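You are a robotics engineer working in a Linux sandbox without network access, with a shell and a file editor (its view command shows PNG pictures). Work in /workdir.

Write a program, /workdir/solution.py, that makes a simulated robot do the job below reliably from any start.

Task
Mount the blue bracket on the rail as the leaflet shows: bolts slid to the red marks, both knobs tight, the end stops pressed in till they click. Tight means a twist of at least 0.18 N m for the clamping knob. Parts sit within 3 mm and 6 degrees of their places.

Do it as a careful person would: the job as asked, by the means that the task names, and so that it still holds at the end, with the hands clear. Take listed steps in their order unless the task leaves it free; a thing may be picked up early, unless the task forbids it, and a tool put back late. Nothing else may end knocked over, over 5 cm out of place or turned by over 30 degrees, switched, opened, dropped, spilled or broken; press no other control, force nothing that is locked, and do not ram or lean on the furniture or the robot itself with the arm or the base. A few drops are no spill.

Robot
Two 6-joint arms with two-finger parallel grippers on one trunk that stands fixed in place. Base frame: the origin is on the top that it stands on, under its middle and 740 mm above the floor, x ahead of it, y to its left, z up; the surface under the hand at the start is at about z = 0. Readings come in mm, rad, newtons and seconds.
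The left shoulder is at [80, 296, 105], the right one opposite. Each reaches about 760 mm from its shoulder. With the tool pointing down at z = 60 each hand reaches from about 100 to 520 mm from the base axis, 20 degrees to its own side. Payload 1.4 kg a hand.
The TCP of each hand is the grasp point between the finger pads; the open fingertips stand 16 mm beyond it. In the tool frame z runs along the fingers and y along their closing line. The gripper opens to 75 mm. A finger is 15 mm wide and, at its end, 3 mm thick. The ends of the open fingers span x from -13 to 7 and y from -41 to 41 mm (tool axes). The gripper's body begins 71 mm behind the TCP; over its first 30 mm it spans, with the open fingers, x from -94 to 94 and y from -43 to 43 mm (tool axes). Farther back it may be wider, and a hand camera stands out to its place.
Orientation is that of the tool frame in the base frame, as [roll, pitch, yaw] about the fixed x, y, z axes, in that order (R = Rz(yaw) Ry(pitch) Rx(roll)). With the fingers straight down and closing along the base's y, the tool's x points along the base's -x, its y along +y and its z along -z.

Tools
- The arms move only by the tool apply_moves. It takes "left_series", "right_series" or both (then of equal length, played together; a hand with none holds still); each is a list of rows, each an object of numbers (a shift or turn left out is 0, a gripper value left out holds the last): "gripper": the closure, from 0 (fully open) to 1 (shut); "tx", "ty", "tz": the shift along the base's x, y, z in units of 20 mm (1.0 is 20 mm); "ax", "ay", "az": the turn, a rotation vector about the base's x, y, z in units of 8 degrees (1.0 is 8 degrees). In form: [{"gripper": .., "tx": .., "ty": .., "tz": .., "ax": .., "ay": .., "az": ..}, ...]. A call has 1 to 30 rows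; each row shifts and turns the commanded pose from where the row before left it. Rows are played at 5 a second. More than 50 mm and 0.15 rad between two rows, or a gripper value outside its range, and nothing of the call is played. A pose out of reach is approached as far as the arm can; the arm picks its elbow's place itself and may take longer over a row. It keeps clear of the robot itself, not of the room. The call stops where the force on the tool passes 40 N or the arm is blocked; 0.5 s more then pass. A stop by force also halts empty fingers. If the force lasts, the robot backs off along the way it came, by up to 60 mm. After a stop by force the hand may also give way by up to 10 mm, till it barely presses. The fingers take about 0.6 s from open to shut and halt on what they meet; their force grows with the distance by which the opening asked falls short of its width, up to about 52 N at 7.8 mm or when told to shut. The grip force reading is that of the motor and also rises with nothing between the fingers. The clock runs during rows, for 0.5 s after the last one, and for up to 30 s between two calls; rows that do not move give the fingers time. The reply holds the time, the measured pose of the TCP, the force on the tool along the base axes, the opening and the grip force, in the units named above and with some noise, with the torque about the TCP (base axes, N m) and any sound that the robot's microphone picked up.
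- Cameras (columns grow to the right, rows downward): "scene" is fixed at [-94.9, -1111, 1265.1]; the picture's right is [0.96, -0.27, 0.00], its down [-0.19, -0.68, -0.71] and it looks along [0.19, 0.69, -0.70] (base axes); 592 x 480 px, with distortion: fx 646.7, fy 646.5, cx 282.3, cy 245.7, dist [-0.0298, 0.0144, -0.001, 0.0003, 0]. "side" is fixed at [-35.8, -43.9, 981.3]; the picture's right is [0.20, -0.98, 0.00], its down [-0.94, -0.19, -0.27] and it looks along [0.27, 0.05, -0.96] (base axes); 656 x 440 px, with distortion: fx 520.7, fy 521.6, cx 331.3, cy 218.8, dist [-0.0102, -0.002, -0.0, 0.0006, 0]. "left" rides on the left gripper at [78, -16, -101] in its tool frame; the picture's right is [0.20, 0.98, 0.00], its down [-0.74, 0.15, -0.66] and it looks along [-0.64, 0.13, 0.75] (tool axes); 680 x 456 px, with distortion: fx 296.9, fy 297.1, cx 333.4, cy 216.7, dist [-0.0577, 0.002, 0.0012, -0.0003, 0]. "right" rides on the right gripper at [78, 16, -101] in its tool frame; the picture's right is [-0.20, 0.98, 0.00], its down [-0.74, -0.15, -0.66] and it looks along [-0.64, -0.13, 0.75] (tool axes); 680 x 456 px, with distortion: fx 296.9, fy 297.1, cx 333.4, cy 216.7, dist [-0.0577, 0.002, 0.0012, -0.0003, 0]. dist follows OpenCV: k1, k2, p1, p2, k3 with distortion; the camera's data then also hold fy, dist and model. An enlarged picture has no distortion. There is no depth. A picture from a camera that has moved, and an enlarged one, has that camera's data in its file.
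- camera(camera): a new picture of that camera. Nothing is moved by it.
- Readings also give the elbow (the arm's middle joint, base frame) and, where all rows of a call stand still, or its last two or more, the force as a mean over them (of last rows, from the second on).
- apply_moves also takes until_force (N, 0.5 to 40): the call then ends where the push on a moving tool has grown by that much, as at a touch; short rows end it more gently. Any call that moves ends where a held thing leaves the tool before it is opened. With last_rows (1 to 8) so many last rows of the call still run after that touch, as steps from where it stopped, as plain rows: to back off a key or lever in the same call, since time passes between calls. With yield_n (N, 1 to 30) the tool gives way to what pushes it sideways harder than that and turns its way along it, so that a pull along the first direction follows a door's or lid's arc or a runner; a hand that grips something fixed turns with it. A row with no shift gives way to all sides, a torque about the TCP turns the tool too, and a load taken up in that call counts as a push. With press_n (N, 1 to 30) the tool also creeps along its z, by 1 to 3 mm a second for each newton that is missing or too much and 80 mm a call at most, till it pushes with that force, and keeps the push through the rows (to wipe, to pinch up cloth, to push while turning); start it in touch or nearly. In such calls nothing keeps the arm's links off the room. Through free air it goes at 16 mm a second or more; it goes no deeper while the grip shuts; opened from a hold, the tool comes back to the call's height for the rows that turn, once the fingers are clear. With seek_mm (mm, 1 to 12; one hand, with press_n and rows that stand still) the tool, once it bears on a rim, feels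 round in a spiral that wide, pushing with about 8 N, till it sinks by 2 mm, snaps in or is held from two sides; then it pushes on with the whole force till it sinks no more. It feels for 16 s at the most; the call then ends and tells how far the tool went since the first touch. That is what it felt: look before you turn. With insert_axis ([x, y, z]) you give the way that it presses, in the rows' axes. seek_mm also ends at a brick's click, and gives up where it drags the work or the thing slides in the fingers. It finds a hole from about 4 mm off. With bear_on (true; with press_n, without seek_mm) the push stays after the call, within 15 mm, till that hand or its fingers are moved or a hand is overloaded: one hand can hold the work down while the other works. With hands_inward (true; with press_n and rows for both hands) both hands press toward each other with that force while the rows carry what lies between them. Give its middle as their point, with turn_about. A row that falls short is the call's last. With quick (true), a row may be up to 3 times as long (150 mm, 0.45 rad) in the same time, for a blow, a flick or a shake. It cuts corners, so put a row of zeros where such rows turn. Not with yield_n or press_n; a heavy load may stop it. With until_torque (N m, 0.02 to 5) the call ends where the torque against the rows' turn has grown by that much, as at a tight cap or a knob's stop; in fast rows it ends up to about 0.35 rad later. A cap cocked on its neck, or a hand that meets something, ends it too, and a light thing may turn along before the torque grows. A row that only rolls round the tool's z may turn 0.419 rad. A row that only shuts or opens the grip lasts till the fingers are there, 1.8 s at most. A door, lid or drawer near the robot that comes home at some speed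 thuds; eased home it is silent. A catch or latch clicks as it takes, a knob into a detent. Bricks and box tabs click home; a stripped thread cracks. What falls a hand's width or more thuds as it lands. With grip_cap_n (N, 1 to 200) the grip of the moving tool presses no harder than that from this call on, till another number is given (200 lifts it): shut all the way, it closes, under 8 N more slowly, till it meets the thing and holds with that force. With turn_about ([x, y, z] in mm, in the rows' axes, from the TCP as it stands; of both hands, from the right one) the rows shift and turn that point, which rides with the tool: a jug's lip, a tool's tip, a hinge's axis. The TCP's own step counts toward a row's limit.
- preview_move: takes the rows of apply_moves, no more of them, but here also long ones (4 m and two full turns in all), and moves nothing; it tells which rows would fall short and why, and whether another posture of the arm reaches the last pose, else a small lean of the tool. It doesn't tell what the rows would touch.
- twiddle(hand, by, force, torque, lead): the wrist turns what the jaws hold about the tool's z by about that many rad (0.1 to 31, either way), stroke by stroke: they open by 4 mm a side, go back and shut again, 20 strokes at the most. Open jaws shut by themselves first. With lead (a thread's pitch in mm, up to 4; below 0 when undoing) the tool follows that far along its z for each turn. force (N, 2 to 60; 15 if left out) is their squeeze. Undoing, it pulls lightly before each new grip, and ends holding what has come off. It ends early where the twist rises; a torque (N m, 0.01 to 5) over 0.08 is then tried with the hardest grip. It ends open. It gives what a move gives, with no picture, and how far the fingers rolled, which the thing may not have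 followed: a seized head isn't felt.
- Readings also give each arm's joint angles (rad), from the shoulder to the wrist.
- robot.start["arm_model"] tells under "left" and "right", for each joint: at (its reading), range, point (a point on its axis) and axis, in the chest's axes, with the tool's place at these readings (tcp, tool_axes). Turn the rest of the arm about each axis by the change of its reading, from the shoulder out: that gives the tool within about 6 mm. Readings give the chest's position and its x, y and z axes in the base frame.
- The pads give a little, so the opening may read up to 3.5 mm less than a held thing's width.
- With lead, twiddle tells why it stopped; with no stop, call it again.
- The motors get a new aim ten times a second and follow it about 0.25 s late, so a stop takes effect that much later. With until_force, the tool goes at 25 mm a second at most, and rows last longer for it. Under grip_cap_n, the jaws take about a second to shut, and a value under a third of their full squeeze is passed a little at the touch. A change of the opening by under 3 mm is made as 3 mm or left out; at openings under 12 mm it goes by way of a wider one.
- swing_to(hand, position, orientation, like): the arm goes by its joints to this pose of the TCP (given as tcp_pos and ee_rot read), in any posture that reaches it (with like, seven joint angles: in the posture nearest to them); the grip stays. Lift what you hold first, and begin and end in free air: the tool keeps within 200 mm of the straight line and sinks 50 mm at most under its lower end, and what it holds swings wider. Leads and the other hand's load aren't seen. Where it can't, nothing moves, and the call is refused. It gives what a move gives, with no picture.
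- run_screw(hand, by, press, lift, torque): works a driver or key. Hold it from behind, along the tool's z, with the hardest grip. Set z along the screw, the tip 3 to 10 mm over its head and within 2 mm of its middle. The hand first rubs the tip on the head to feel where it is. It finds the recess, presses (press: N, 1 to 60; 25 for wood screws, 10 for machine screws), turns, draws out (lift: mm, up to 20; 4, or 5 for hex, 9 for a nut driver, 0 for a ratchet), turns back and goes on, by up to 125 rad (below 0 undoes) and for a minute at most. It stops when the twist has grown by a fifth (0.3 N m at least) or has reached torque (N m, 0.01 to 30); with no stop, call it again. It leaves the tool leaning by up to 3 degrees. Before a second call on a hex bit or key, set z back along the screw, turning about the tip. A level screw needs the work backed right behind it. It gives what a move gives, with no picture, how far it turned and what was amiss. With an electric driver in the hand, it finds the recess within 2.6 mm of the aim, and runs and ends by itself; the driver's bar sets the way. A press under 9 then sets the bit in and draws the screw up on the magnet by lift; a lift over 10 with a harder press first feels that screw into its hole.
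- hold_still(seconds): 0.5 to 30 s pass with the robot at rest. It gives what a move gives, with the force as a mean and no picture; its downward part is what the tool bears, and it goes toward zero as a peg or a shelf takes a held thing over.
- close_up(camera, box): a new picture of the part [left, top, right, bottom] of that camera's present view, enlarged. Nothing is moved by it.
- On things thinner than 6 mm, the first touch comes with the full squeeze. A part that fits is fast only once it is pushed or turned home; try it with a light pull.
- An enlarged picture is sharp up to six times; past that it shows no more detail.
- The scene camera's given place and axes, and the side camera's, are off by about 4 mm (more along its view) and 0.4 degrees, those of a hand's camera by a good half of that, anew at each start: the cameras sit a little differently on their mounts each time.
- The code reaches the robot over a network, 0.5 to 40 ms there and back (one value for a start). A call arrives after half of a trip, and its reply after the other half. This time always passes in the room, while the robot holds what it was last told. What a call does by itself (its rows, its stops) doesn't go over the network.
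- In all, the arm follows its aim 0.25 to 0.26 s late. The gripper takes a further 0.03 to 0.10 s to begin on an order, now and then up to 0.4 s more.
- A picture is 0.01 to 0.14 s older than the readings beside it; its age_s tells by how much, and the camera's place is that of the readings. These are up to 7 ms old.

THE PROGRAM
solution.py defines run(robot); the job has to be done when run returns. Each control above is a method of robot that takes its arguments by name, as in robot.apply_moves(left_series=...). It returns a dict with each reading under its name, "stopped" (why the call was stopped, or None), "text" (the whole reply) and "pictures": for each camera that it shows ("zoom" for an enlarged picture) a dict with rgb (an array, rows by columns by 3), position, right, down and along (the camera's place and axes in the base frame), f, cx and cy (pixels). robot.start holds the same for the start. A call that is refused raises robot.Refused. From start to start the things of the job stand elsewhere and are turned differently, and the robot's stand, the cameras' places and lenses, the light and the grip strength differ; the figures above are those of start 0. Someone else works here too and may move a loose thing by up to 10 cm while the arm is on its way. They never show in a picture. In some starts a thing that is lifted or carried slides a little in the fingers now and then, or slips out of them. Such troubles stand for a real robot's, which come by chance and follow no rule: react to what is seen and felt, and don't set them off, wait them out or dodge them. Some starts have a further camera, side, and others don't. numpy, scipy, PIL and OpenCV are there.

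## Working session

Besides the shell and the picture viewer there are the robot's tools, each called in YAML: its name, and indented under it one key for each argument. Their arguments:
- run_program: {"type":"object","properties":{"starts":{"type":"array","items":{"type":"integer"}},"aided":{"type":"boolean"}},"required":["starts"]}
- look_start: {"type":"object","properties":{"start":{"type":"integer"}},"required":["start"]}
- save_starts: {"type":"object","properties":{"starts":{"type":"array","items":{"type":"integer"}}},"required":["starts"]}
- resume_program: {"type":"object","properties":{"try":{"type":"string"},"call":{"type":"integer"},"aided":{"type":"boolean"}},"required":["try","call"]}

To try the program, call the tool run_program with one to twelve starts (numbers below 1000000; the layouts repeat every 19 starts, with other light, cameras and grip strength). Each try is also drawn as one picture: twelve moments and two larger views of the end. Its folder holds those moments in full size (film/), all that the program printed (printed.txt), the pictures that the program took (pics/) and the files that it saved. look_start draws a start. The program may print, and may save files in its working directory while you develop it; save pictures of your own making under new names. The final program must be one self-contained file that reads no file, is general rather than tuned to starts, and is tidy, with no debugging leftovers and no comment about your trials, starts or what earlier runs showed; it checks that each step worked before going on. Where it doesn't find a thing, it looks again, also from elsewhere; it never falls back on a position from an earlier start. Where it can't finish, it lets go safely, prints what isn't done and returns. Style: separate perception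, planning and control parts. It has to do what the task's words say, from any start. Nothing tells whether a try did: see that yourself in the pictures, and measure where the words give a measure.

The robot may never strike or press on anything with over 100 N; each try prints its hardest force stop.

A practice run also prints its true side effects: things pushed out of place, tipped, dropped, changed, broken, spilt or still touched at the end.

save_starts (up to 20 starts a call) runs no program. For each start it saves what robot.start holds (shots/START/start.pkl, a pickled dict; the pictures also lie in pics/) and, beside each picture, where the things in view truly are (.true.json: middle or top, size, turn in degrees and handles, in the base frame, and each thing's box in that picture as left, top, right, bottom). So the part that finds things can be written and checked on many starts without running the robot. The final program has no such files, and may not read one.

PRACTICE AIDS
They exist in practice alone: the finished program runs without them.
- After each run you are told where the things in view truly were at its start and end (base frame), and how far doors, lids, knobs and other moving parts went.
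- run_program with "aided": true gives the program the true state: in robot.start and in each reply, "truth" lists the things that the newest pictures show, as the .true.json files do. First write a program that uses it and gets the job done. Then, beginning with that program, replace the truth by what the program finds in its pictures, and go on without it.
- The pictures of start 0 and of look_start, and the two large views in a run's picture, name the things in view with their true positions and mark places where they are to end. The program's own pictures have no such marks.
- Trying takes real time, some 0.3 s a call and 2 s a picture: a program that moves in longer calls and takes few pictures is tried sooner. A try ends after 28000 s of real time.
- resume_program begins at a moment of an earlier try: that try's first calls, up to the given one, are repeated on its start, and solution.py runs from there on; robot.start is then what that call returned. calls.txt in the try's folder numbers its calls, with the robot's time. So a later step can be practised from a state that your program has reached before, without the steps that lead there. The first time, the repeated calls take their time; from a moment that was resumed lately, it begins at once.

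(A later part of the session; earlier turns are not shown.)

```bash
cd /workdir; cat src/d_planning.py
```

```text
# =============================================================================
# PLANNING: kinematics, clearance, viewpoints, paths, grasps and transfers
# =============================================================================

DOWN = turn(Y, np.pi)          # the tool pointing down, its camera towards the robot
PAD = np.array([-1.0, 0, 0])   # the middle of the fingertips in the tool's x
JOINT_MARGIN = 0.07
WRIST = np.arange(6) >= 3
STIFFNESS = np.where(WRIST, 12500.0, 80000.0)   # of the joints, in N mm per rad
HARDEST_PUSH = 30.0
RAISE = 40.0                   # how far the hand comes down to a thing and goes up from it
SPARE_OPENING = 12.0
SHOVE = 35.0                   # how far a part is pushed that can't be taken where it lies
TURNING_OPENING = 37.5         # of the fingers as they go back round a knob
CELL = 10.0
CELLS = np.dstack(np.meshgrid(np.arange(0, 560, CELL), np.arange(-660, 660, CELL), [0.0], indexing="ij"))


class Trouble(Exception):
    """Something can't be done, or didn't go as planned."""


class Chain:
    """An arm's kinematics: a turning base, three parallel joints, then wrist yaw and roll."""

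    def __init__(self, start, side):
        model = start["arm_model"][side]
        used = [k for k, axis in enumerate(model["axis"]) if any(axis)]
        chest = pose(np.array(start["chest axes"], float).T, start["chest position"])
        self.at, self.limits = np.array(model["at"])[used], np.array(model["range"])[used]
        self.points = transform(chest, np.array(model["point"])[used])
        self.axes = unit(np.array(model["axis"])[used] @ chest[:3, :3].T)
        self.home = chest @ pose(Rotation.from_matrix(np.array(model["tool_axes"]).T).as_matrix(), model["tcp"])
        self.wrist = self.points[5] + self.axes[5] * ((self.points[4] - self.points[5]) @ self.axes[5])

    def corrected(self, stand, flange):
        """This chain with its stand and its tool moved a little."""
        chain = copy.copy(self)
        chain.points, chain.wrist = transform(stand, self.points), transform(stand, self.wrist)
        chain.axes, chain.home = self.axes @ stand[:3, :3].T, stand @ self.home @ flange
        return chain

    def forward(self, q, joints=6):
        """The tool's pose; for fewer joints, the motion that these give to the rest of the arm."""
        T = np.eye(4)
        for k in range(joints):
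            T = T @ turn(self.axes[k], q[..., k] - self.at[k], self.points[k])
        return T @ self.home if joints == 6 else T

    def inverse(self, T):
        """The joint angles with the elbow up; NaN where the pose is too far."""
        (up, pitch, _, _, yaw, roll), (base, shoulder, elbow, hinge, _, _) = self.axes, self.points
        motion = T @ inverse(self.home)
        swing = angle_about(up, self.wrist - base, transform(motion, self.wrist) - base)
        motion = turn(up, -swing, base) @ motion
        R = motion[..., :3, :3]
        aside = (np.arcsin(np.clip(R @ roll @ pitch, -1, 1)) - np.arcsin(roll @ pitch)) * np.sign(
            np.cross(yaw, roll) @ pitch)
        dip = angle_about(pitch, roll, R @ roll)
        rolled = angle_about(roll, pitch, (turn(yaw, -aside) @ turn(pitch, -dip))[..., :3, :3] @ R @ pitch)
        span = transform(motion, self.wrist) - transform(turn(pitch, dip), self.wrist - hinge) - shoulder
        upper, fore = elbow - shoulder, hinge - elbow
        cosine = (length(span) ** 2 - upper @ upper - fore @ fore) / (2 * length(upper) * length(fore))
        bend = np.arccos(np.where(abs(cosine) < 1, cosine, np.nan)) - angle_about(pitch, upper, fore)
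        lean = angle_about(pitch, upper + transform(turn(pitch, bend), fore), span)
        return wrapped(self.at + np.stack([swing, lean, bend, dip - lean - bend, aside, rolled], -1))


def finger_points():
    """Points over the surface of the finger on the +y side, densest at the tip."""
    points = []
    for z in (16, 14.5, 11, 7, 3, -2.3, -8, -14, -20, -28, -35, -42, -48, -57, -70):
        x0, x1, y0, y1 = (np.interp(-z, -FINGER_CUTS[:, 0], FINGER_CUTS[:, k]) for k in range(1, 5))
        points.append(grid(np.linspace(x0, x1, 2 + int((x1 - x0) / (6 + (16 - z) / 5))), (y0, y1), (z,)))
    return np.vstack(points)


FINGER_POINTS = finger_points()
HAND_BALLS = np.vstack([
    grid(np.linspace(-88, 2, 6), (-37, 0, 37), (-79,), (8,)),
    [(-44, 0, -110, 34), (-44, 0, -140, 34), (-44, 0, -170, 48), (10, 0, -122, 12), (45, 0, -118, 18)]])


def both_fingers(opening):
    half = np.asarray(opening)[..., None, None] / 2
    return np.concatenate([(FINGER_POINTS + half * Y) * (1, s, 1) for s in SIDES], -2)


class ArmModel:
    """What the planner knows of an arm.

    The robot reads and commands poses by the nominal chain. The planner works with the
    calibrated chain and with true joint angles, which are the readings plus offsets.
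    """

    def __init__(self, chain, mount):
        self.nominal, self.chain, self.mount, self.offsets = chain, chain, mount, np.zeros(6)
        self.reading = chain.at

    @property
    def joints(self):
        return self.reading + self.offsets

    @property
    def tool(self):
        return self.chain.forward(self.joints)

    @property
    def base(self):
        return self.chain.points[0] * (1, 1, 0)

    def leeway(self, q):
        """How far the joints are from their ends, truly or as read; negative or NaN when out of reach."""
        low, high = self.chain.limits.T + (np.maximum(self.offsets, 0), np.minimum(self.offsets, 0))
        return np.minimum(np.minimum(q - low, high - q).min(-1), q[..., 2] - 0.3) - JOINT_MARGIN

    def clearance(self, q, opening, bodies, floor=-500.0, load=None, table=0.0):
        """The least gap between the arm and the bodies; the fingertips may come close to the floor."""
        tool = self.chain.forward(q)
        fingers = transform(tool, both_fingers(np.broadcast_to(opening, q.shape[:-1])))
        allowance = 0.03 * (FINGERTIP - np.tile(FINGER_POINTS[:, 2], 2))
        tips = allowance < 0.3
        fingers[..., tips, 2] = np.maximum(fingers[..., tips, 2], np.asarray(floor)[..., None] + 5)
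        balls = np.vstack([HAND_BALLS, np.r_[self.mount[:3, 3] - 12 * self.mount[:3, 2], 18]])
        if load is not None:
            balls = np.vstack([balls, np.c_[load, np.zeros(len(load))]])
        forearm = np.linspace(self.chain.points[2], self.chain.points[3], 5)[2:]
        points = [fingers, transform(tool, balls[:, :3]), transform(self.chain.forward(q, 3), forearm)]
        return room(np.concatenate(points, -2), np.r_[allowance, balls[:, 3] + 3, np.full(3, 50)], bodies, table)

    def effort(self, tools, opening, bodies, floor=-500.0, least=1.0, leniency=0.0):
        """A cost for each tool pose: high near joint ends and obstacles, infinite where it can't be taken."""
        q = self.chain.inverse(tools)
        leeway, cost = self.leeway(q) + leniency * JOINT_MARGIN / 2, np.full(tools.shape[:-2], np.inf)
        ok = leeway > 0
        if ok.any():
            opening, floor = (np.broadcast_to(a, ok.shape)[ok] for a in (opening, floor))
            gap = self.clearance(q[ok], opening, bodies, floor) + leniency
            cost[ok] = np.where(gap > least, 8 / (1 + np.maximum(gap, 0)) + 0.1 / (0.03 + leeway[ok]), np.inf)
        return cost

    def levers(self, q):
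        """How fast the fingertips sink as each joint turns."""
        tips = transform(self.chain.forward(q + 0.001 * np.eye(7, 6)), FINGERTIP * Z)
        return (tips[6, 2] - tips[:6, 2]) / 0.001

    def post_as_read(self):
        """The robot keeps clear of its post by its readings, so the post seems to stand there too."""
        tool = moved(turn(Z, heading(-self.base)) @ DOWN, (110, 0, 75))
        return POST.shape, tool @ inverse(self.nominal.forward(self.chain.inverse(tool) - self.offsets))

    def ready(self, bearing):
        """A raised, drawn-in posture that faces the given way."""
        q = np.r_[0, -0.15, 1.55, 1.35, np.pi / 2, 0]
        swing = wrapped(bearing - heading(self.chain.wrist - self.base)) * self.chain.axes[0, 2]
        return q + np.r_[self.chain.at[0] + swing, np.zeros(5)]

    def line(self, A, B, step):
        """Joint angles along the straight way of the tool from A to B."""
        twist = difference(B, A)
        rows = int(max(length(twist[:3]), 150 * length(twist[3:])) / step) + 1
        return self.chain.inverse(nudged(A, np.linspace(0, 1, rows + 1)[1:, None] * twist))

    def path(self, start, goal, opening, bodies, load=None):
        """The corners of a clear way between two postures, or None."""
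        far = length((self.chain.forward(start) - self.chain.forward(goal))[:3, 3]) > 50

        def lifts(q):
            drawn_in = np.r_[q[0], self.ready(0)[1:5], q[5]]
            raised = [q - (0, angle, 0, 0, 0, 0) for angle in (0, 0.12, 0.3)]
            return [r for r in raised if not far or self.chain.forward(r)[2, 3] > 100] + [drawn_in]

        wanted = min(15, self.clearance(np.array([start, goal]), opening, bodies, load=load).min() - 1)
        ways = [np.array([start, a, b, goal]) for a in lifts(start) for b in lifts(goal)]
        for way in sorted(ways, key=lambda way: length(np.diff(way, axis=0)).sum()):
            dense = np.vstack([np.linspace(a, b, 2 + int(abs(b - a).max() / 0.03)) for a, b in zip(way, way[1:])])
            if self.clearance(dense, opening, bodies, load=load).min() >= wanted:
                return way
        return None

    def viewpoints(self, target, distance, opening, bodies, screens, least):
        """Postures, best first, from which the camera sees a point clear of the fingers."""
        yaw, pitch, roll = grid(np.arange(0, 360, 15), (-15, 0, 15, 30), (-25, 0, 25)).T * DEG
        tools = turn(Z, yaw) @ DOWN @ turn(Y, pitch) @ turn(X, roll)
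        ray = unit(np.array([0, 0, 85]) - self.mount[:3, 3])
        tools = moved(tools, target - transform(tools, self.mount[:3, 3] + distance * ray))
        q, slant = self.chain.inverse(tools), angle_between(tools[:, :3, :3] @ ray, -Z)
        cost = self.effort(tools, opening, bodies, least=least) + 4 * slant ** 2 + 0.5 * length(q - self.joints)
        for k in np.argsort(cost)[:np.isfinite(cost).sum()]:
            eye = transform(tools[k], self.mount[:3, 3])
            if cast(screens, eye, unit(target - eye)[None])[0][0] > distance - 25:
                yield q[k]


def far_apart(postures, start, count):
    """Some of the postures that differ as much as can be, in a short order from the start."""
    chosen, way = [start], [start]
    for _ in range(min(count, len(postures))):
        gaps = length((postures[:, None] - chosen) * (1.5, 2, 2, 2, 2, 0.6)).min(1)
        chosen.append(postures[gaps.argmax()])
    del chosen[0]
    while chosen:
        way.append(chosen.pop(length(np.array(chosen) - way[-1]).argmin()))
    return way[1:]


class Scene:
    """What is known of the table: the rail, the parts on it, loose parts and everything else."""

    def __init__(self, arms):
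        self.arms = arms
        self.fixed = [Thing(POST, np.eye(4))] + [Thing(FOOT, pose(p=arm.base)) for arm in arms]
        self.leaflet = self.rail = None
        self.boards, self.loose = [], []
        self.bare = np.zeros(CELLS.shape[:2], bool)
        self.mounted = {}   # (kind, end): pose in the rail's frame

    def on_rail(self, rail=None, skip=()):
        rail = self.rail if rail is None else rail
        return [(kind.shape, rail @ T) for (kind, end), T in self.mounted.items() if (kind, end) not in skip]

    def furniture(self):
        """The big bodies, which are known only roughly."""
        return [thing.body for thing in (*self.fixed, self.leaflet) if thing]

    def standing(self, skip=()):
        """Every body on the table; `skip` names loose things, boards or (kind, end) pairs to leave out."""
        rail = [] if self.rail is None else [(RAIL.shape, self.rail)] + self.on_rail(skip=skip)
        return self.furniture() + [thing.body for thing in self.boards + self.loose if thing not in skip] + rail

    def obstacles(self, arm, skip=()):
        """Until the leaflet has been seen, the far side of the table counts as taken."""
        unseen = [] if self.leaflet else [(LEAFLET.shape, shift(390, y) @ turn(Z, -np.pi / 2)) for y in (-200, 200)]
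        parked = [(PARKED_ARM, pose(p=other.base)) for other in self.arms if other is not arm]
        return self.standing(skip) + unseen + parked + [arm.post_as_read()]

    def grounded(self, part):
        """A loose part's pose with the height that its place implies, and the height of the floor round it.

        An arm sees heights a little wrongly, but its fingers err alike; so this pose is only for planning.
        """
        foot = part.centre * (1, 1, 0) + BOARD_TOP / 2 * Z
        outside = min([board.kind.shape.distance(transform(inverse(board.pose), foot[None]))[0]
                       for board in self.boards], default=np.inf)
        heights = [h for h in part.kind.heights if (outside < 5 if h else outside > -5.5)]
        height = min(heights, key=lambda h: abs(h - part.bottom))
        if part.bottom > height + 9:
            return part.pose, part.bottom
        return moved(part.pose, (height - part.bottom) * Z), min(height, BOARD_TOP)

    def adopt(self, part):
        """Count a loose part as mounted if it already sits on the rail in its own way; tells whether it does."""
        kind, T = part.kind, inverse(self.rail) @ part.pose
        end = 0 if kind is BRACKET else int(np.sign(T[0, 3]))
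        T = nearest_alike(kind, T, place_of(kind, end))
        off, along = abs(difference(T, place_of(kind, end))), {BOLT: SLOT_END - MARK + 3, STOP: 12}.get(kind, 6)
        if (kind, end) in self.mounted or (off > (along, 3, 10 if kind is KNOB else 4, 0.15, 0.15, 0.3)).any():
            return False
        self.mounted[kind, end] = flattened(T) @ shift(z=T[2, 3])
        self.loose.remove(part)
        return True

    def bolt_tip(self, end):
        """The tip of the bolt at one end, or the point midway between both, in the rail's frame."""
        tips = [transform(self.mounted[BOLT, side], BOLT_LENGTH * Z) for side in ((end,) if end else SIDES)]
        return np.mean(tips, 0) * (abs(end), abs(end) / 2, 1)

    def level(self, place):
        """The height of the highest part of the rail, or of what is on it, close to a place."""
        rays = unit(np.c_[grid((-8, 0, 8), (-8, 0, 8)), np.full(9, -1000.0)])
        depth = cast([(RAIL.shape, self.rail)] + self.on_rail(), np.r_[place[:2], 1000.0], rays)[0]
        return max(1000 - np.median(depth), 0.0)


class Grasps:
    """The ways to take a part, its symmetry aside, as tool poses in the part's frame."""

    STEP = 7.5

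    def __init__(self, kind, *families):
        """Each family: the point pinched, the closing line's turn from y, width, depth past it, greatest lean."""
        rows = [(*family[:4], lean, number) for number, family in enumerate(families)
                for lean in np.arange(-family[4], family[4] + 1, self.STEP)]
        points, turns, widths, depths, leans, numbers = (np.array(column, float) for column in zip(*rows))
        pads = PAD + (FINGERTIP - depths)[:, None] * Z
        tools = pose(rotation(turns * DEG), points) @ turn(Y, leans * DEG) @ DOWN @ pose(p=-pads)
        fits = np.array([kind.shape.distance(transform(tool, both_fingers(width + 2))).min() > 0
                         for tool, width in zip(tools, widths)])
        self.tools, self.widths, self.depths = tools[fits], widths[fits], depths[fits]
        self.lean_gap = np.where(numbers[:, None] == numbers, abs(leans[:, None] - leans), np.inf)[fits][:, fits]


GRASPS = {
    BOLT: Grasps(BOLT, *[((0, 0, 25.5), yaw * Z, 10, 6, 120) for yaw in range(0, 180, 30)]),
    BRACKET: Grasps(BRACKET, *[((0, 29, 32), yaw * Z, 5, 9, 15) for yaw in (0, 180)]),
    WASHER: Grasps(WASHER, ((0, 0, 2), 0 * Z, 24, 4, 0)),
    KNOB: Grasps(KNOB, ((0, 0, 18), 0 * Z, 31, 5.5, 180)),
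    STOP: Grasps(STOP, ((0, 0, 8), 0 * Z, 32, 5, 180), ((0, 0, 8), 90 * Z, 14, 5, 180),
                 *[((0, 0, 4), 90 * s * X, 22, 5, 90) for s in SIDES])}
TURNING_GRASP = Grasps(KNOB, ((0, 0, 18), 0 * Z, 31, 3, 0)).tools[0]


def place_of(kind, end):
    """Where a part belongs, in the rail's frame."""
    if kind is BRACKET:
        return shift(z=RAIL_TOP)
    if kind is STOP:
        return shift(end * STOP_PLACE, 0, RAIL_TOP)
    height = {BOLT: SLOT_FLOOR, WASHER: RAIL_TOP + PLATE, KNOB: RAIL_TOP + PLATE + WASHER_HEIGHT}[kind]
    return shift(end * MARK, 0, height)


def route_of(kind, end):
    """Poses, in the rail's frame, that a part passes on the way to its place."""
    place = place_of(kind, end)
    if kind is BOLT:
        return np.array([shift(end * x, 0, SLOT_FLOOR + z) for x, z in
                         ((LANDING, 30), (LANDING, 0), (SLOT_END, 0), (65, 0), (MARK, 0), (MARK, 30))])
    return pose(p=np.outer((40, 20, 4.5 if kind is WASHER else 0), Z)) @ place


def route_costs(arm, kind, route, grasps, widths, bodies, leniency=0.0):
    """For each symmetric turn of the part and each grasp: the cost of taking it along a route."""
    tools = route[:, None, None] @ kind.alike()[:, None] @ grasps
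    lean = angle_between(tools[0, ..., :3, 2], -Z)
    cost, ok = np.full(lean.shape, np.inf), lean < (24 + 6 * leniency) * DEG
    openings = np.broadcast_to(widths, ok.shape)[ok] + 8
    efforts = arm.effort(tools[:, ok], openings, bodies, least=0.0, leniency=leniency)
    cost[ok] = efforts.max(0) + 25 * lean[ok] ** 2
    return cost


def bias_costs(arm, T, tools, biases):
    """Extra costs of tool poses at a part at T; `biases` pairs earlier transfers with the cost of poses like theirs."""
    cost = np.zeros(tools.shape[:-2])
    for earlier, extra in biases:
        cosine = (((T @ earlier.grasp)[:3, :3] * tools[..., :3, :3]).sum((-1, -2)) - 1) / 2
        cost += extra * (earlier.arm is arm) * (cosine > np.cos((18 if extra > 0 else 8) * DEG))
    return cost


def pick_costs(arm, kind, T, floor, bodies, spare=SPARE_OPENING, biases=()):
    """For each grasp of a part that lies on a floor: the cost and the tool's pose."""
    grasps = GRASPS[kind]
    tools = T @ kind.alike()[:, None] @ grasps.tools
    lean, skew = angle_between(tools[..., :3, 2], -Z), abs(tools[..., 2, 1])
    corners = FINGER_POINTS[FINGER_POINTS[:, 2] > 10]
    lowest = transform(tools, corners * (1, 0, 1))[..., 2].min(-1) - skew * (grasps.widths + spare) / 2
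    back = np.maximum(floor + 0.6 - lowest, 0) / np.maximum(np.cos(lean), 0.1)
    tools = tools @ pose(p=-back[..., None] * Z)
    ok = (lean < 54 * DEG) & (skew < 0.3) & (grasps.depths - back > 1.2)
    cost = np.where(ok, 2 * lean ** 2 + 25 * skew ** 2 + 0.3 * back, np.inf)
    for lift, wider, share in ((0, spare, 1), (RAISE, spare, 0.3), (15, spare, 0), (0, 0, 0)):
        ok = np.isfinite(cost)
        openings = np.broadcast_to(grasps.widths, ok.shape)[ok] + wider
        effort = arm.effort(moved(tools[ok], lift * Z), openings, bodies, floor)
        cost[ok] += np.where(np.isfinite(effort), share * np.minimum(effort, 99), np.inf)
    cost += bias_costs(arm, T, tools, biases)
    best, each = cost.argmin(0), np.arange(cost.shape[1])
    return cost[best, each], tools[best, each]


def plan_stroke(arm, place, grasp, bodies):
    """The cost and the first and last angle of the best clockwise turn about a place's z in a grasp."""
    angles = -np.arange(72) * 10 * DEG
    q = arm.chain.inverse(place @ turn(Z, angles) @ grasp)
    free = (arm.leeway(q) > 0) & (abs(np.diff(q, axis=0, append=q[-1:])).max(1) < 0.5)
    gap = np.full(len(q), -np.inf)
    gap[free] = arm.clearance(q[free], TURNING_OPENING, bodies)
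    runs = [(18 / span + np.interp(gap[k:k + span + 1].min(), (-0.5, 0.5, 2, 4), (99, 6, 1.2, 0)),
             angles[[k, k + span]]) for span in range(3, 16) for k in range(36)]
    return min(runs, key=lambda run: run[0])


def plan_turning(scene, end):
    """The arm that is best placed to turn a knob, and the first and last angle of its strokes."""
    place = scene.rail @ place_of(KNOB, end)
    plans = [plan_stroke(arm, place, TURNING_GRASP, scene.obstacles(arm, [(KNOB, end)])) for arm in scene.arms]
    best = np.argmin([cost for cost, _ in plans])
    return scene.arms[best], plans[best][1]


def plan_presses(scene, end):
    """Arms and tool poses in an end stop's frame, best first, to press it in with the shut fingertips.

    A soft arm pushes by a command far past the touch, and that command too has to clear the robot's post.
    """
    yaw, pitch, roll = grid(np.arange(0, 360, 15), (-12, 0, 12), (-12, 0, 12)).T * DEG
    place = scene.rail @ place_of(STOP, end)
    tools = shift(z=STOP.shape.high[2]) @ turn(Z, yaw) @ DOWN @ turn(Y, pitch) @ turn(X, roll) @ shift(z=-FINGERTIP)
    plans = []
    for arm in scene.arms:
        bodies = scene.obstacles(arm, [(STOP, end)])
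        cost = sum(arm.effort(place @ shift(z=z) @ tools, 0, bodies, least=4) for z in (0, RAISE))
        for k in np.flatnonzero(np.isfinite(cost)):
            q = arm.chain.inverse(place @ tools[k])
            command = q + HARDEST_PUSH * arm.levers(q) / STIFFNESS
            gap = arm.clearance(command, 0, [arm.post_as_read()], table=-500)
            if arm.leeway(command) > 0:
                plans.append((cost[k] + 25 * (pitch[k] ** 2 + roll[k] ** 2) + 0.3 * max(25 - gap, 0), arm, tools[k]))
    return [plan[1:] for plan in sorted(plans, key=lambda plan: plan[0])]


def plan_slide(scene, kind, end):
    """An arm, a grasp and its width with which to slide a part on the rail to its place."""
    grasps, T = GRASPS[kind], scene.mounted[kind, end]
    route = scene.rail @ np.array([moved(T, RAISE * Z), T, place_of(kind, end)])
    costs = np.array([route_costs(arm, kind, route, grasps.tools, grasps.widths + 4,
                                  scene.obstacles(arm, [(kind, end)])) for arm in scene.arms])
    a, fold, g = np.unravel_index(costs.argmin(), costs.shape)
    if not np.isfinite(costs.min()):
        raise Trouble(f"no way to slide the {kind.name}")
    return scene.arms[a], kind.alike()[fold] @ grasps.tools[g], grasps.widths[g]


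@dataclass
class Transfer:
    arm: ArmModel
    grasp: np.ndarray      # the tool's pose in the part's frame
    width: float
    opening: float         # of the fingers as they come down
    low: bool              # whether the fingertips belong on the floor
    cost: float
    end: int = 0           # the end of the rail that the part goes to
    relay: np.ndarray = None   # or the tool's pose where it is set down to be taken anew
    shove: np.ndarray = None   # or the shift of the shut fingers that push it along


def free_spots(scene, part, count=2):
    """Roomy places of bare table for a part: some for each arm, some that both reach."""
    spots = CELLS[scene.bare] + 5 * Z
    bodies = scene.standing([part])
    gap = np.min([shape.distance(transform(inverse(T), spots)) for shape, T in bodies], 0)
    unseen = cv2.distanceTransform(np.pad(scene.bare, 1).astype(np.uint8), cv2.DIST_L2, 3)[1:-1, 1:-1]
    gap = np.minimum(gap, CELL * unseen[scene.bare] + 15) - part.kind.shape.radius
    strain = [np.maximum(abs(length(spots - arm.base) - 300) - 50, 0) for arm in scene.arms]
    chosen = []
    for awkward in (*strain, np.max(strain, 0)):
        worth = np.where(gap > 8, np.minimum(gap, 70) - 0.4 * awkward - 0.03 * length(spots - part.centre), -np.inf)
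        for _ in range(count):
            for spot in chosen:
                worth[length(spots - spot) < 70] = -np.inf
            if len(spots) and np.isfinite(worth.max()):
                chosen.append(spots[worth.argmax()] * (1, 1, 0))
    return chosen


def resting_poses(scene, part):
    kind = part.kind
    return [kind.resting(rest, yaw, spot) for spot in free_spots(scene, part) for rest in kind.rests[:kind.firm]
            for yaw in np.arange(0, 360 / (1 if rest[1] else kind.folds), 30) * DEG]


def plan_set_down(scene, arm):
    """The tool's pose in which an arm can leave the part that it holds on the bare table."""
    held = arm.held
    states = np.array(resting_poses(scene, Thing(held.kind, arm.tool @ held.pose))).reshape(-1, 1, 4, 4)
    tools = (states @ held.kind.alike() @ inverse(held.pose)).reshape(-1, 4, 4)
    cost = 8 * angle_between(tools[:, :3, 2], -Z) ** 2
    for lift in (3, RAISE):
        cost += arm.effort(moved(tools, lift * Z), arm.opening + SPARE_OPENING, scene.obstacles(arm), 0.0)
    if not np.isfinite(cost).any():
        raise Trouble(f"no place to set the {held.kind.name} down")
    return tools[cost.argmin()]


def shove_lines(scene, part, T, floor):
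    """Where the fingertips may touch a part at T to push it into the open, which way, and at what cost.

    A bracket that lies on its back is best pushed high on its plate, which tips it upright.
    """
    corners, centre = transform(T, part.kind.shape.corners), transform(T, part.kind.shape.centre)
    lines = grid(np.arange(0, 360, 22.5) * DEG, (4, BOARD_TOP + 4), (0,)).tolist()
    if part.kind is BRACKET and T[2, 1] < -0.9:
        lines.append((heading(-T[:3, 2]), floor + 36, -20))
    for bearing, height, cost in lines:
        way, touched = turn(Z, bearing)[:3, 0], corners[corners[:, 2] > height + 2]
        passed = corners + 2 * Z + np.outer((0.3, 0.6, 1), SHOVE * way)[:, None]
        gaps = room(passed, 0, scene.standing([part]), -np.inf)
        if len(touched) and gaps.min() > 0:
            yield np.r_[centre[:2], height] + ((touched - centre) @ way).min() * way, way, cost - 0.5 * gaps[-1]


def plan_shove(scene, part, biases):
    """A push with the shut fingers; the camera's side of the hand is never turned away from the part."""
    (T, floor), run_up, plans = scene.grounded(part), 8.0, []
    yaw, pitch, roll = grid(np.arange(90, 271, 45), (-25, 0, 25), (-25, 0, 25)).T * DEG
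    for (touch, way, extra), arm in itertools.product(shove_lines(scene, part, T, floor), scene.arms):
        tools = turn(Z, heading(way) + yaw) @ DOWN @ turn(Y, pitch) @ turn(X, roll) @ shift(z=-FINGERTIP)
        tools, bodies = moved(tools, touch - run_up * way), scene.obstacles(arm, [part])
        stroke = (run_up + SHOVE) * way
        cost = extra + 8 * (pitch ** 2 + roll ** 2) + np.cos(yaw) ** 2 + bias_costs(arm, T, tools, biases)
        cost += np.max([arm.effort(moved(tools, lift * Z), 0, bodies + [(part.kind.shape, T)])
                        for lift in (0, 15, RAISE)], 0)
        cost += np.max([arm.effort(moved(tools, offset), 0, bodies)
                        for offset in (stroke / 2, stroke, stroke + RAISE * Z)], 0)
        if np.isfinite(cost.min()):
            plans.append(Transfer(arm, inverse(T) @ tools[cost.argmin()], 0, 0, False, cost.min(), shove=stroke))
    if not plans or sum(earlier.shove is not None and extra > 0 for earlier, extra in biases) > 4:
        raise Trouble(f"no way to take the {part.kind.name}")
    return min(plans, key=lambda plan: plan.cost)


def plan_transfer(scene, part, ends, biases=(), spare=SPARE_OPENING):
    """The next move of a part: straight to the rail if it can go there, else to a better pose.

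    Where there is no room for the fingers, they are opened less; if that won't do, the part is pushed along.
    """
    arms, kind, grasps = scene.arms, part.kind, GRASPS[part.kind]
    bodies = [scene.obstacles(arm, [part]) for arm in arms]
    T, floor = scene.grounded(part)
    picks = [pick_costs(arm, kind, T, floor, b, spare, biases) for arm, b in zip(arms, bodies)]
    pick, tools = map(np.array, zip(*picks))
    goal = np.array([[route_costs(arm, kind, scene.rail @ route_of(kind, end), grasps.tools, grasps.widths, b).min(0)
                      for arm, b in zip(arms, bodies)] for end in ends])
    total, onward = pick + goal.min(0), None
    if not total.min() < 12 and np.isfinite(pick).any():
        onward, relays = relay_costs(scene, part, bodies, goal.min(0))
        total = pick + np.minimum(goal.min(0), onward)
    a, g = np.unravel_index(total.argmin(), total.shape)
    if not np.isfinite(total[a, g]):
        if spare < SPARE_OPENING:
            return plan_shove(scene, part, biases)
        return plan_transfer(scene, part, ends, biases, spare / 2)
    width, low = grasps.widths[g], transform(tools[a, g], both_fingers(grasps.widths[g]))[:, 2].min() < floor + 1.5
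    transfer = Transfer(arms[a], inverse(T) @ tools[a, g], width, width + spare, low, total[a, g])
    if onward is not None and onward[a, g] < goal[:, a, g].min():
        transfer.relay = relays[a, g]
    else:
        transfer.end = ends[goal[:, a, g].argmin()]
    return transfer


def relay_costs(scene, part, bodies, goal):
    """For each arm and grasp: the cost to the rail by way of the table, and where to set the part down.

    A part may be set down a little tilted, since it settles by itself.
    """
    kind, grasps = part.kind, GRASPS[part.kind]
    states = resting_poses(scene, part)
    if not states:
        return np.full(goal.shape, np.inf), None
    found = [[pick_costs(arm, kind, T, 0.0, b) for T in states] for arm, b in zip(scene.arms, bodies)]
    pick, tools = (np.array([[pair[k] for pair in row] for row in found]) for k in (0, 1))
    tilted = np.where(grasps.lean_gap <= 2 * grasps.STEP, (grasps.lean_gap / 6) ** 2, np.inf)
    like = np.array([[(row + tilted).argmin(1) for row in rows] for rows in pick])
    put = np.take_along_axis(pick, like, 2) + tilted[np.arange(len(tilted)), like] + 5
    onward = np.full(goal.shape, np.inf)
    for _ in range(4):
        remaining = (pick + np.minimum(goal, onward)[:, None]).min((0, 2))
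        via = put + remaining[:, None]
        onward = via.min(1)
    arm, grasp = np.indices(goal.shape)
    state = via.argmin(1)
    return onward, tools[arm, state, like[arm, state, grasp]]
```

```bash
cd /workdir; cat src/f_survey.py; cat dev/why.py dev/show.py dev/driver.py dev/brief.sh
```

```text
# =============================================================================
# THE JOB
# =============================================================================

LOOKOUTS = [(x, s * y) for s in (1, -1)
            for x, y in ((170, 70), (320, 70), (320, 230), (190, 230), (190, 390), (320, 390))]
FAR_LOOKOUTS = [(x, s * y) for s in (1, -1)
                for x, y in ((90, 130), (250, 0), (410, 150), (420, 330), (280, 520), (120, 520))]


def around(point, radius):
    return np.asarray(point) + radius * np.vstack([np.eye(3), -np.eye(3)])


class Surveyor:
    """Uses the hands' cameras to calibrate the arms and to keep the scene up to date."""

    def __init__(self, robot):
        self.arms = [Arm(robot, side) for side in ("left", "right")]
        self.scene, self.active = Scene(self.arms), None
        self.setbacks = 0   # since the job last got on; each makes the hands look from somewhere else

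    def park(self, arm):
        arm.travel(arm.ready(np.sign(arm.base[1]) * 70 * DEG), self.scene.obstacles(arm))

    def use(self, arm):
        """Only one arm is over the table at a time."""
        if self.active not in (None, arm):
            self.park(self.active)
        self.active = arm

    def nearest_arms(self, place):
        """The arms in the order of their fitness to look at a place."""
        return sorted(self.arms, key=lambda arm: length(arm.base[:2] - place[:2]) - 130 * (arm is self.active))

    def view_from(self, arm, target, distance, least=15.0, rank=0):
        """Bring an arm's camera to see a point; tells whether there was a way."""
        bodies, screens = self.scene.obstacles(arm), self.scene.furniture()
        postures = list(arm.viewpoints(np.asarray(target, float), distance, arm.opening, bodies, screens, least))
        for q in postures[min(rank, len(postures) // 2):][:3]:
            way = arm.path(arm.joints, q, arm.opening, bodies)
            if way is not None:
                self.use(arm)
                arm.sweep(way)
                return True
        return False

    def wake(self):
        for arm in self.arms:
            arm.find_fingers()
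            arm.sweep([arm.joints, arm.ready(heading(arm.tool[:3, 3] - arm.base))])
            arm.feel_slack()
            self.park(arm)

    def search_rail(self, arm):
        """Look for the rail anywhere on the table; returns the view and the rail's pose."""
        first = [] if self.scene.rail is None else [self.scene.rail[:2, 3]]
        for place in first + sorted([(240, 0)] + LOOKOUTS, key=lambda p: length(np.array(p) - (240, 0))):
            if self.view_from(arm, (*place, 60), 270, least=35):
                view, others = arm.look(), self.scene.furniture()
                found = locate(RAIL, [view], others, np.r_[place, 0], 170, RAIL_SPREAD, 4, 10)
                if found.score > GOOD:
                    return view, found.pose
        raise Trouble("the rail wasn't found")

    def calibrate_arms(self):
        """See the rail from very different postures and fit the arms' errors to that."""
        scene, sightings = self.scene, []
        for arm in self.arms:
            view, seen = self.search_rail(arm)
            scene.rail = flattened(seen) if scene.rail is None else scene.rail
            bodies, target = scene.obstacles(arm), transform(scene.rail, (0, 0, RAIL_TOP + 1))
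            postures = [q for distance in (170, 230, 300) for q in
                        arm.viewpoints(target, distance, arm.opening, bodies, scene.standing(), 30)]
            for k, q in enumerate([None] + far_apart(np.array(postures), arm.joints, 8)):
                if q is not None:
                    view, seen = self.rail_from(arm, q)
                if seen is not None:
                    sightings.append((arm, arm.reading, inverse(view.pose) @ seen))
                    if k < 4:
                        arm.find_fingers()
                    scene.rail, misfit = calibrate(self.arms, sightings, scene.rail)
        log("calibrated", misfit, len(sightings), [arm.offsets * 1000 for arm in self.arms], [arm.slack * 1000 for arm in self.arms])
        if misfit > 3 or any(sum(by is arm for by, _, _ in sightings) < 6 for arm in self.arms):
            raise Trouble("the arms couldn't be calibrated")

    def rail_from(self, arm, posture):
        """A view of the rail from a posture and the rail's pose in it, if it is seen."""
        try:
            arm.travel(posture, self.scene.obstacles(arm))
        except Trouble:
            return None, None
        view, others, rail = arm.look(), self.scene.furniture(), self.scene.rail
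        found = sight(RAIL, rail, [view], others, (10, 10, 10, 0.04, 0.04, 0.04), reach=12)
        if found.score < 0.8:
            anew = locate(RAIL, [view], others, rail[:3, 3], 60, RAIL_SPREAD, 4, 10)
            found = best_of([found, anew])
        return view, found.pose if found.score > GOOD else None

    def check_rail(self):
        """See that the rail is still where it was, and find it anew if not."""
        scene, arm = self.scene, self.active
        if self.view_from(arm, transform(scene.rail, (0, 0, RAIL_TOP)), 230):
            found = sight(RAIL, scene.rail, [arm.look()], scene.on_rail(), (6, 6, 3, 0.01, 0.01, 0.04), reach=10)
            seen = flattened(found.pose if found.score > GOOD else self.search_rail(arm)[1])
            if pose_gap(RAIL, seen, scene.rail) > 3:
                scene.rail = seen

    def find_leaflet(self):
        for arm, y in itertools.product(self.nearest_arms(np.zeros(2)), (0, 150, -150)):
            self.use(arm)
            arm.travel(arm.ready(heading(np.array([450, y, 0]) - arm.base)), self.scene.obstacles(arm))
            view, others = arm.look(), self.scene.standing()
            _, T = next(coarse_poses(LEAFLET_FOOT, [view], [view.hidden(others)], np.array([450, y, 0.0]), 250))[0]
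            found = sight(LEAFLET, T, [view], others, (15, 15, 2, 0.01, 0.01, 0.05), reach=15)
            if found.support > 0.3:
                self.scene.leaflet = Thing(LEAFLET, found.pose)
                return

    def missing(self, kind):
        held = [arm.held for arm in self.arms if arm.held]
        known = [part.kind for part in self.scene.loose + held] + [k for k, _ in self.scene.mounted]
        return kind.count - known.count(kind)

    def find_things(self):
        views = []
        for places, rank in ((sorted(LOOKOUTS, key=lambda place: place[1] > 0), 0), (LOOKOUTS[::-1], 12)):
            if len(self.scene.boards) < len(BOARDS):
                views += filter(None, [self.scan(place, rank=rank) for place in places])
                self.find_boards(views)
        for kind in PARTS:
            if self.missing(kind):
                self.search(kind, self.active.tool[:3, 3])

    def search(self, kind, near):
        """Look for a missing part: where it was last, then all over, then from nearer and from other sides."""
        missing = self.missing(kind)
        places = [*LOOKOUTS, *FAR_LOOKOUTS, self.scene.rail[:2, 3]]
        places = [near[:2]] + sorted(places, key=lambda place: length(place - near[:2]))
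        for distance, rank, place in [(290, 0, place) for place in places] + [(210, 12, place) for place in places]:
            self.scan(place, distance, rank + 5 * (self.setbacks // 2), (BOARD_TOP, SLOT_FLOOR, RAIL_TOP + 2))
            if self.missing(kind) < missing:
                return

    def scan(self, place, distance=290, rank=0, levels=(BOARD_TOP,)):
        """Look at a stretch of table for missing parts that lie at about these levels; returns the view."""
        target = np.r_[place, 20.0]
        for arm in self.nearest_arms(target):
            if self.view_from(arm, target, distance, rank=rank):
                view = arm.look()
                self.note_bare(view)
                for kind, level in itertools.product(PARTS, levels):
                    if self.missing(kind):
                        self.spot(arm, view, kind, level)
                return view
        return None

    def note_bare(self, view):
        """Remember where the table is seen to be bare, but for what is known to come and go."""
        scene = self.scene
        bare = (view.colours[WOOD] > 0.5) & (cv2.blur(view.colours[BROWN], (7, 7)) < 0.45)
        bare = np.float32(bare & ~view.hidden(scene.standing(scene.boards + scene.loose)))
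        scene.bare |= (sample(bare, view.project(CELLS), 0) > 0.9) & (length(CELLS - view.eye) < 550)

    def spot(self, arm, view, kind, level):
        """Take a close look at each unexplained patch that might be a missing part of this kind."""
        scene, looked = self.scene, []
        hidden = view.hidden(scene.standing(scene.boards), kind.colour, level + 8, 4)
        hidden |= grown(view.silhouette(scene.furniture()), 14)
        for place in patches(kind, view, hidden, level + 8):
            looked += [part.centre for part in scene.loose if part.kind is kind]
            new = all(length((place - other)[:2]) > kind.shape.radius for other in looked)
            likely = abs(max(scene.level(place), BOARD_TOP) - level) < 10 and self.within_reach(place)
            if self.missing(kind) and new and likely and length(place - view.eye) < 420:
                looked.append(place)
                found = self.inspect(arm, kind, place, level if level > BOARD_TOP else np.mean(kind.heights))
                if found is not None:
                    scene.loose.append(Thing(kind, found))

    def within_reach(self, place):
        return place[0] > 20 and min(length((place - arm.base)[:2]) for arm in self.arms) < 520

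    def inspect(self, arm, kind, place, level):
        """The pose of a part near a place, from a close-up; None if there is none to be seen."""
        radius, others = kind.shape.radius, self.scene.standing(self.scene.boards)
        view = arm.look(around(place, 1.3 * radius + 12))
        T, score = recognise(kind, view, others, np.r_[place[:2], level], 0.7 * radius + 8)
        return T if score > CLEAR and view.shows(transform(T, kind.shape.corners)).all() else None

    def find_boards(self, views):
        scene = self.scene
        for _ in BOARDS[len(scene.boards):]:
            others = scene.standing()
            seeds = [(length(place - view.eye), place) for view in views
                     for place in patches(BOARDS[0], view, view.hidden(others), BOARD_TOP, 0.15)[:1]
                     if self.within_reach(place)]
            for _, place in sorted(seeds, key=lambda seed: seed[0])[:4]:
                board = board_near(place, views, others)
                if board:
                    scene.boards.append(board)
                    break
"""why.py RUN call KIND: explains the plan for the loose parts of a kind"""
import sys; sys.path.insert(0,'/workdir/dev')
from show import *
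core.log=lambda *a:None
job=restore('/workdir/runs/%s/step%s.pkl'%(sys.argv[1],sys.argv[2])); kind=getattr(core,sys.argv[3]); sc,arms=job.scene,job.arms
ends=[e for k,e in job.undone() if k is kind]
print('rail',sc.rail[:2,3],heading(sc.rail[:3,0])/DEG,'ends',ends,'boards',[(b.pose[:2,3],round(heading(b.pose[:3,0])/DEG)) for b in sc.boards],'leaflet',sc.leaflet.pose[:2,3],round(heading(sc.leaflet.pose[:3,0])/DEG))
for part in [p for p in sc.loose+job.lost if p.kind is kind]:
    print('part',part.centre,'bottom %.1f'%part.bottom,'z',part.pose[:3,2],'x',part.pose[:3,0])
    part.pose,floor=sc.grounded(part)
    for arm in arms:
        b=sc.obstacles(arm,[part]); c,t=pick_costs(arm,kind,part.pose,floor,b); c0,_=pick_costs(arm,kind,part.pose,floor,[]); g=GRASPS[kind]
        goal=[route_costs(arm,kind,sc.rail@route_of(kind,e),g.tools,g.widths,b).min(0) for e in ends]
        print('  ',arm.side,'picks',np.isfinite(c).sum(),'of',np.isfinite(c0).sum(),'w/o bodies; min %.1f'%c.min(),'goal',[(int(np.isfinite(x).sum()),round(float(x.min()),1)) for x in goal],'post as read',arm.post_as_read()[1][:3,3])
    print('   spots',[s[:2].tolist() for s in free_spots(sc,part)])
    t0=time.time()
    try: t=plan_transfer(sc,part,ends); print('   plan',t.arm.side,'%.1f'%t.cost,t.end,None if t.relay is None else t.relay[:3,3],'%.1fs'%(time.time()-t0))
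    except Trouble as e: print('  ',e)
"""python dev/show.py RUN out.png [pic numbers | kind names]: draws logged fits"""
import sys,glob,json,os,pickle; sys.path.insert(0,'/workdir/dev')
from harness import *
from core import *
SH={n:(getattr(core,n).shape if hasattr(core,n) else BOARDS[int(n[-1])].shape) for n in NAMES.values()}
@lru_cache(None)
def woodof(d,side): return wood_chroma(dict(rgb=cv2.imread(d+'/pics/000_%s.png'%side)[...,::-1]))
class Run:
    def __init__(s,r):
        s.d=sorted(glob.glob(f'/workdir/runs/{r}*'),key=len)[0]; s.calls,s.fits=pickle.load(open(s.d+'/spy.pkl','rb'))
        files=sorted((f for f in glob.glob(s.d+'/pics/*.png') if not os.path.basename(f).startswith('000_')),key=lambda f:int(os.path.basename(f).split('_')[0]))
        cams=[c[0] for c in s.calls if c[1] in('camera','close_up')]
        s.file=dict(zip(cams[::-1],files[::-1])); s.views={f[1]:f for f in s.fits if f[0]=='view'}
    def pic(s,n):
        f=s.file[n]; c=json.load(open(f[:-4]+'.json')); c['rgb']=cv2.imread(f)[...,::-1].copy(); return c
    def view(s,n):
        _,_,side,P,wood,opening,tool,reading=s.views[n][:8]
        if len(wood)<3: wood=woodof(s.d,side)
        v=View(s.pic(n),P,wood,[(make_fingers(round(opening,1)),tool),(PALM,tool)]); v.n=n; v.tool=tool; v.opening=opening; v.side=side; v.reading=reading; return v
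    def shape(s,nm,n): return SH.get(nm) or make_fingers(round(s.views[n][5],1),0,4)
    def others(s,f): return [(s.shape(a,f[1][0]),T) for a,T in f[8] if a]
def draw(v,items,others=(),im=None,col=(0,255,0),hand=True):
    im=np.clip(v.image,0,255).astype(np.uint8)[...,::-1].copy() if im is None else im
    h=v.hand
    if not hand: v.hand=[]
    for sh,T in items:
        o=Outline(sh,T,v,list(others),3,spacing=3)
        for x,y in np.rint(o.pixels).astype(int): im[y,x]=col
    v.hand=h
    return im
def tile(ims,out,cols=2,w=680):
    ims=[cv2.resize(i,(w,int(w*456/680)),interpolation=cv2.INTER_AREA) for i in ims]
    while len(ims)%cols: ims.append(ims[0]*0)
    cv2.imwrite(out,np.vstack([np.hstack(ims[i:i+cols]) for i in range(0,len(ims),cols)]))
if __name__=='__main__':
    r=Run(sys.argv[1]); sel=sys.argv[3:]; ims=[]
    ns=[n for n in r.views if str(n) in sel or any(f[0]=='fit' and f[1][0]==n and f[3] in sel for f in r.fits)]
    for n in ns:
        v=r.view(n); im=draw(v,v.hand[:1],col=(255,0,255),hand=False); txt=str(n)
        last={}
        for f in r.fits:
            if f[0]=='fit' and f[1][0]==n: 
                if f[3] not in last or f[2]=='settled' or f[5]+0.4*f[6]-0.005*min(f[7],16)>last[f[3]][5]+0.4*last[f[3]][6]-0.005*min(last[f[3]][7],16): last[f[3]]=f
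        for f in last.values():
            im=draw(v,[(r.shape(f[3],n),f[4])],r.others(f),im,hand=f[3]!='FINGERS'); txt+=' %s %.2f/%.2f'%(f[3][:4],f[5],f[6])
        cv2.putText(im,txt,(4,20),0,0.65,(0,255,255),2); ims.append(im)
    c=1 if len(ims)==1 else 2 if len(ims)<=6 else 3 if len(ims)<=12 else 4
    tile(ims,sys.argv[2],c,[680,680,520,420][c-1]); print(ns)
import sys; sys.path.insert(0,'/workdir/dev')
from harness import *
def run(robot):
    drive(robot)
#!/bin/bash
# brief.sh RUN from to : log without fits
awk -v a=$2 -v b=$3 '{n=substr($1,2)+0} n>=a && n<=b' /workdir/runs/$1/dev.log | grep -v "    sight\|    reach \[\|  turn \|    fit \|aim \[\|STEP\|width \|at grasp${4:+\|$4}" | sed 's/s\/[0-9]*\]/]/; s/  */ /g' | cut -c1-140
```

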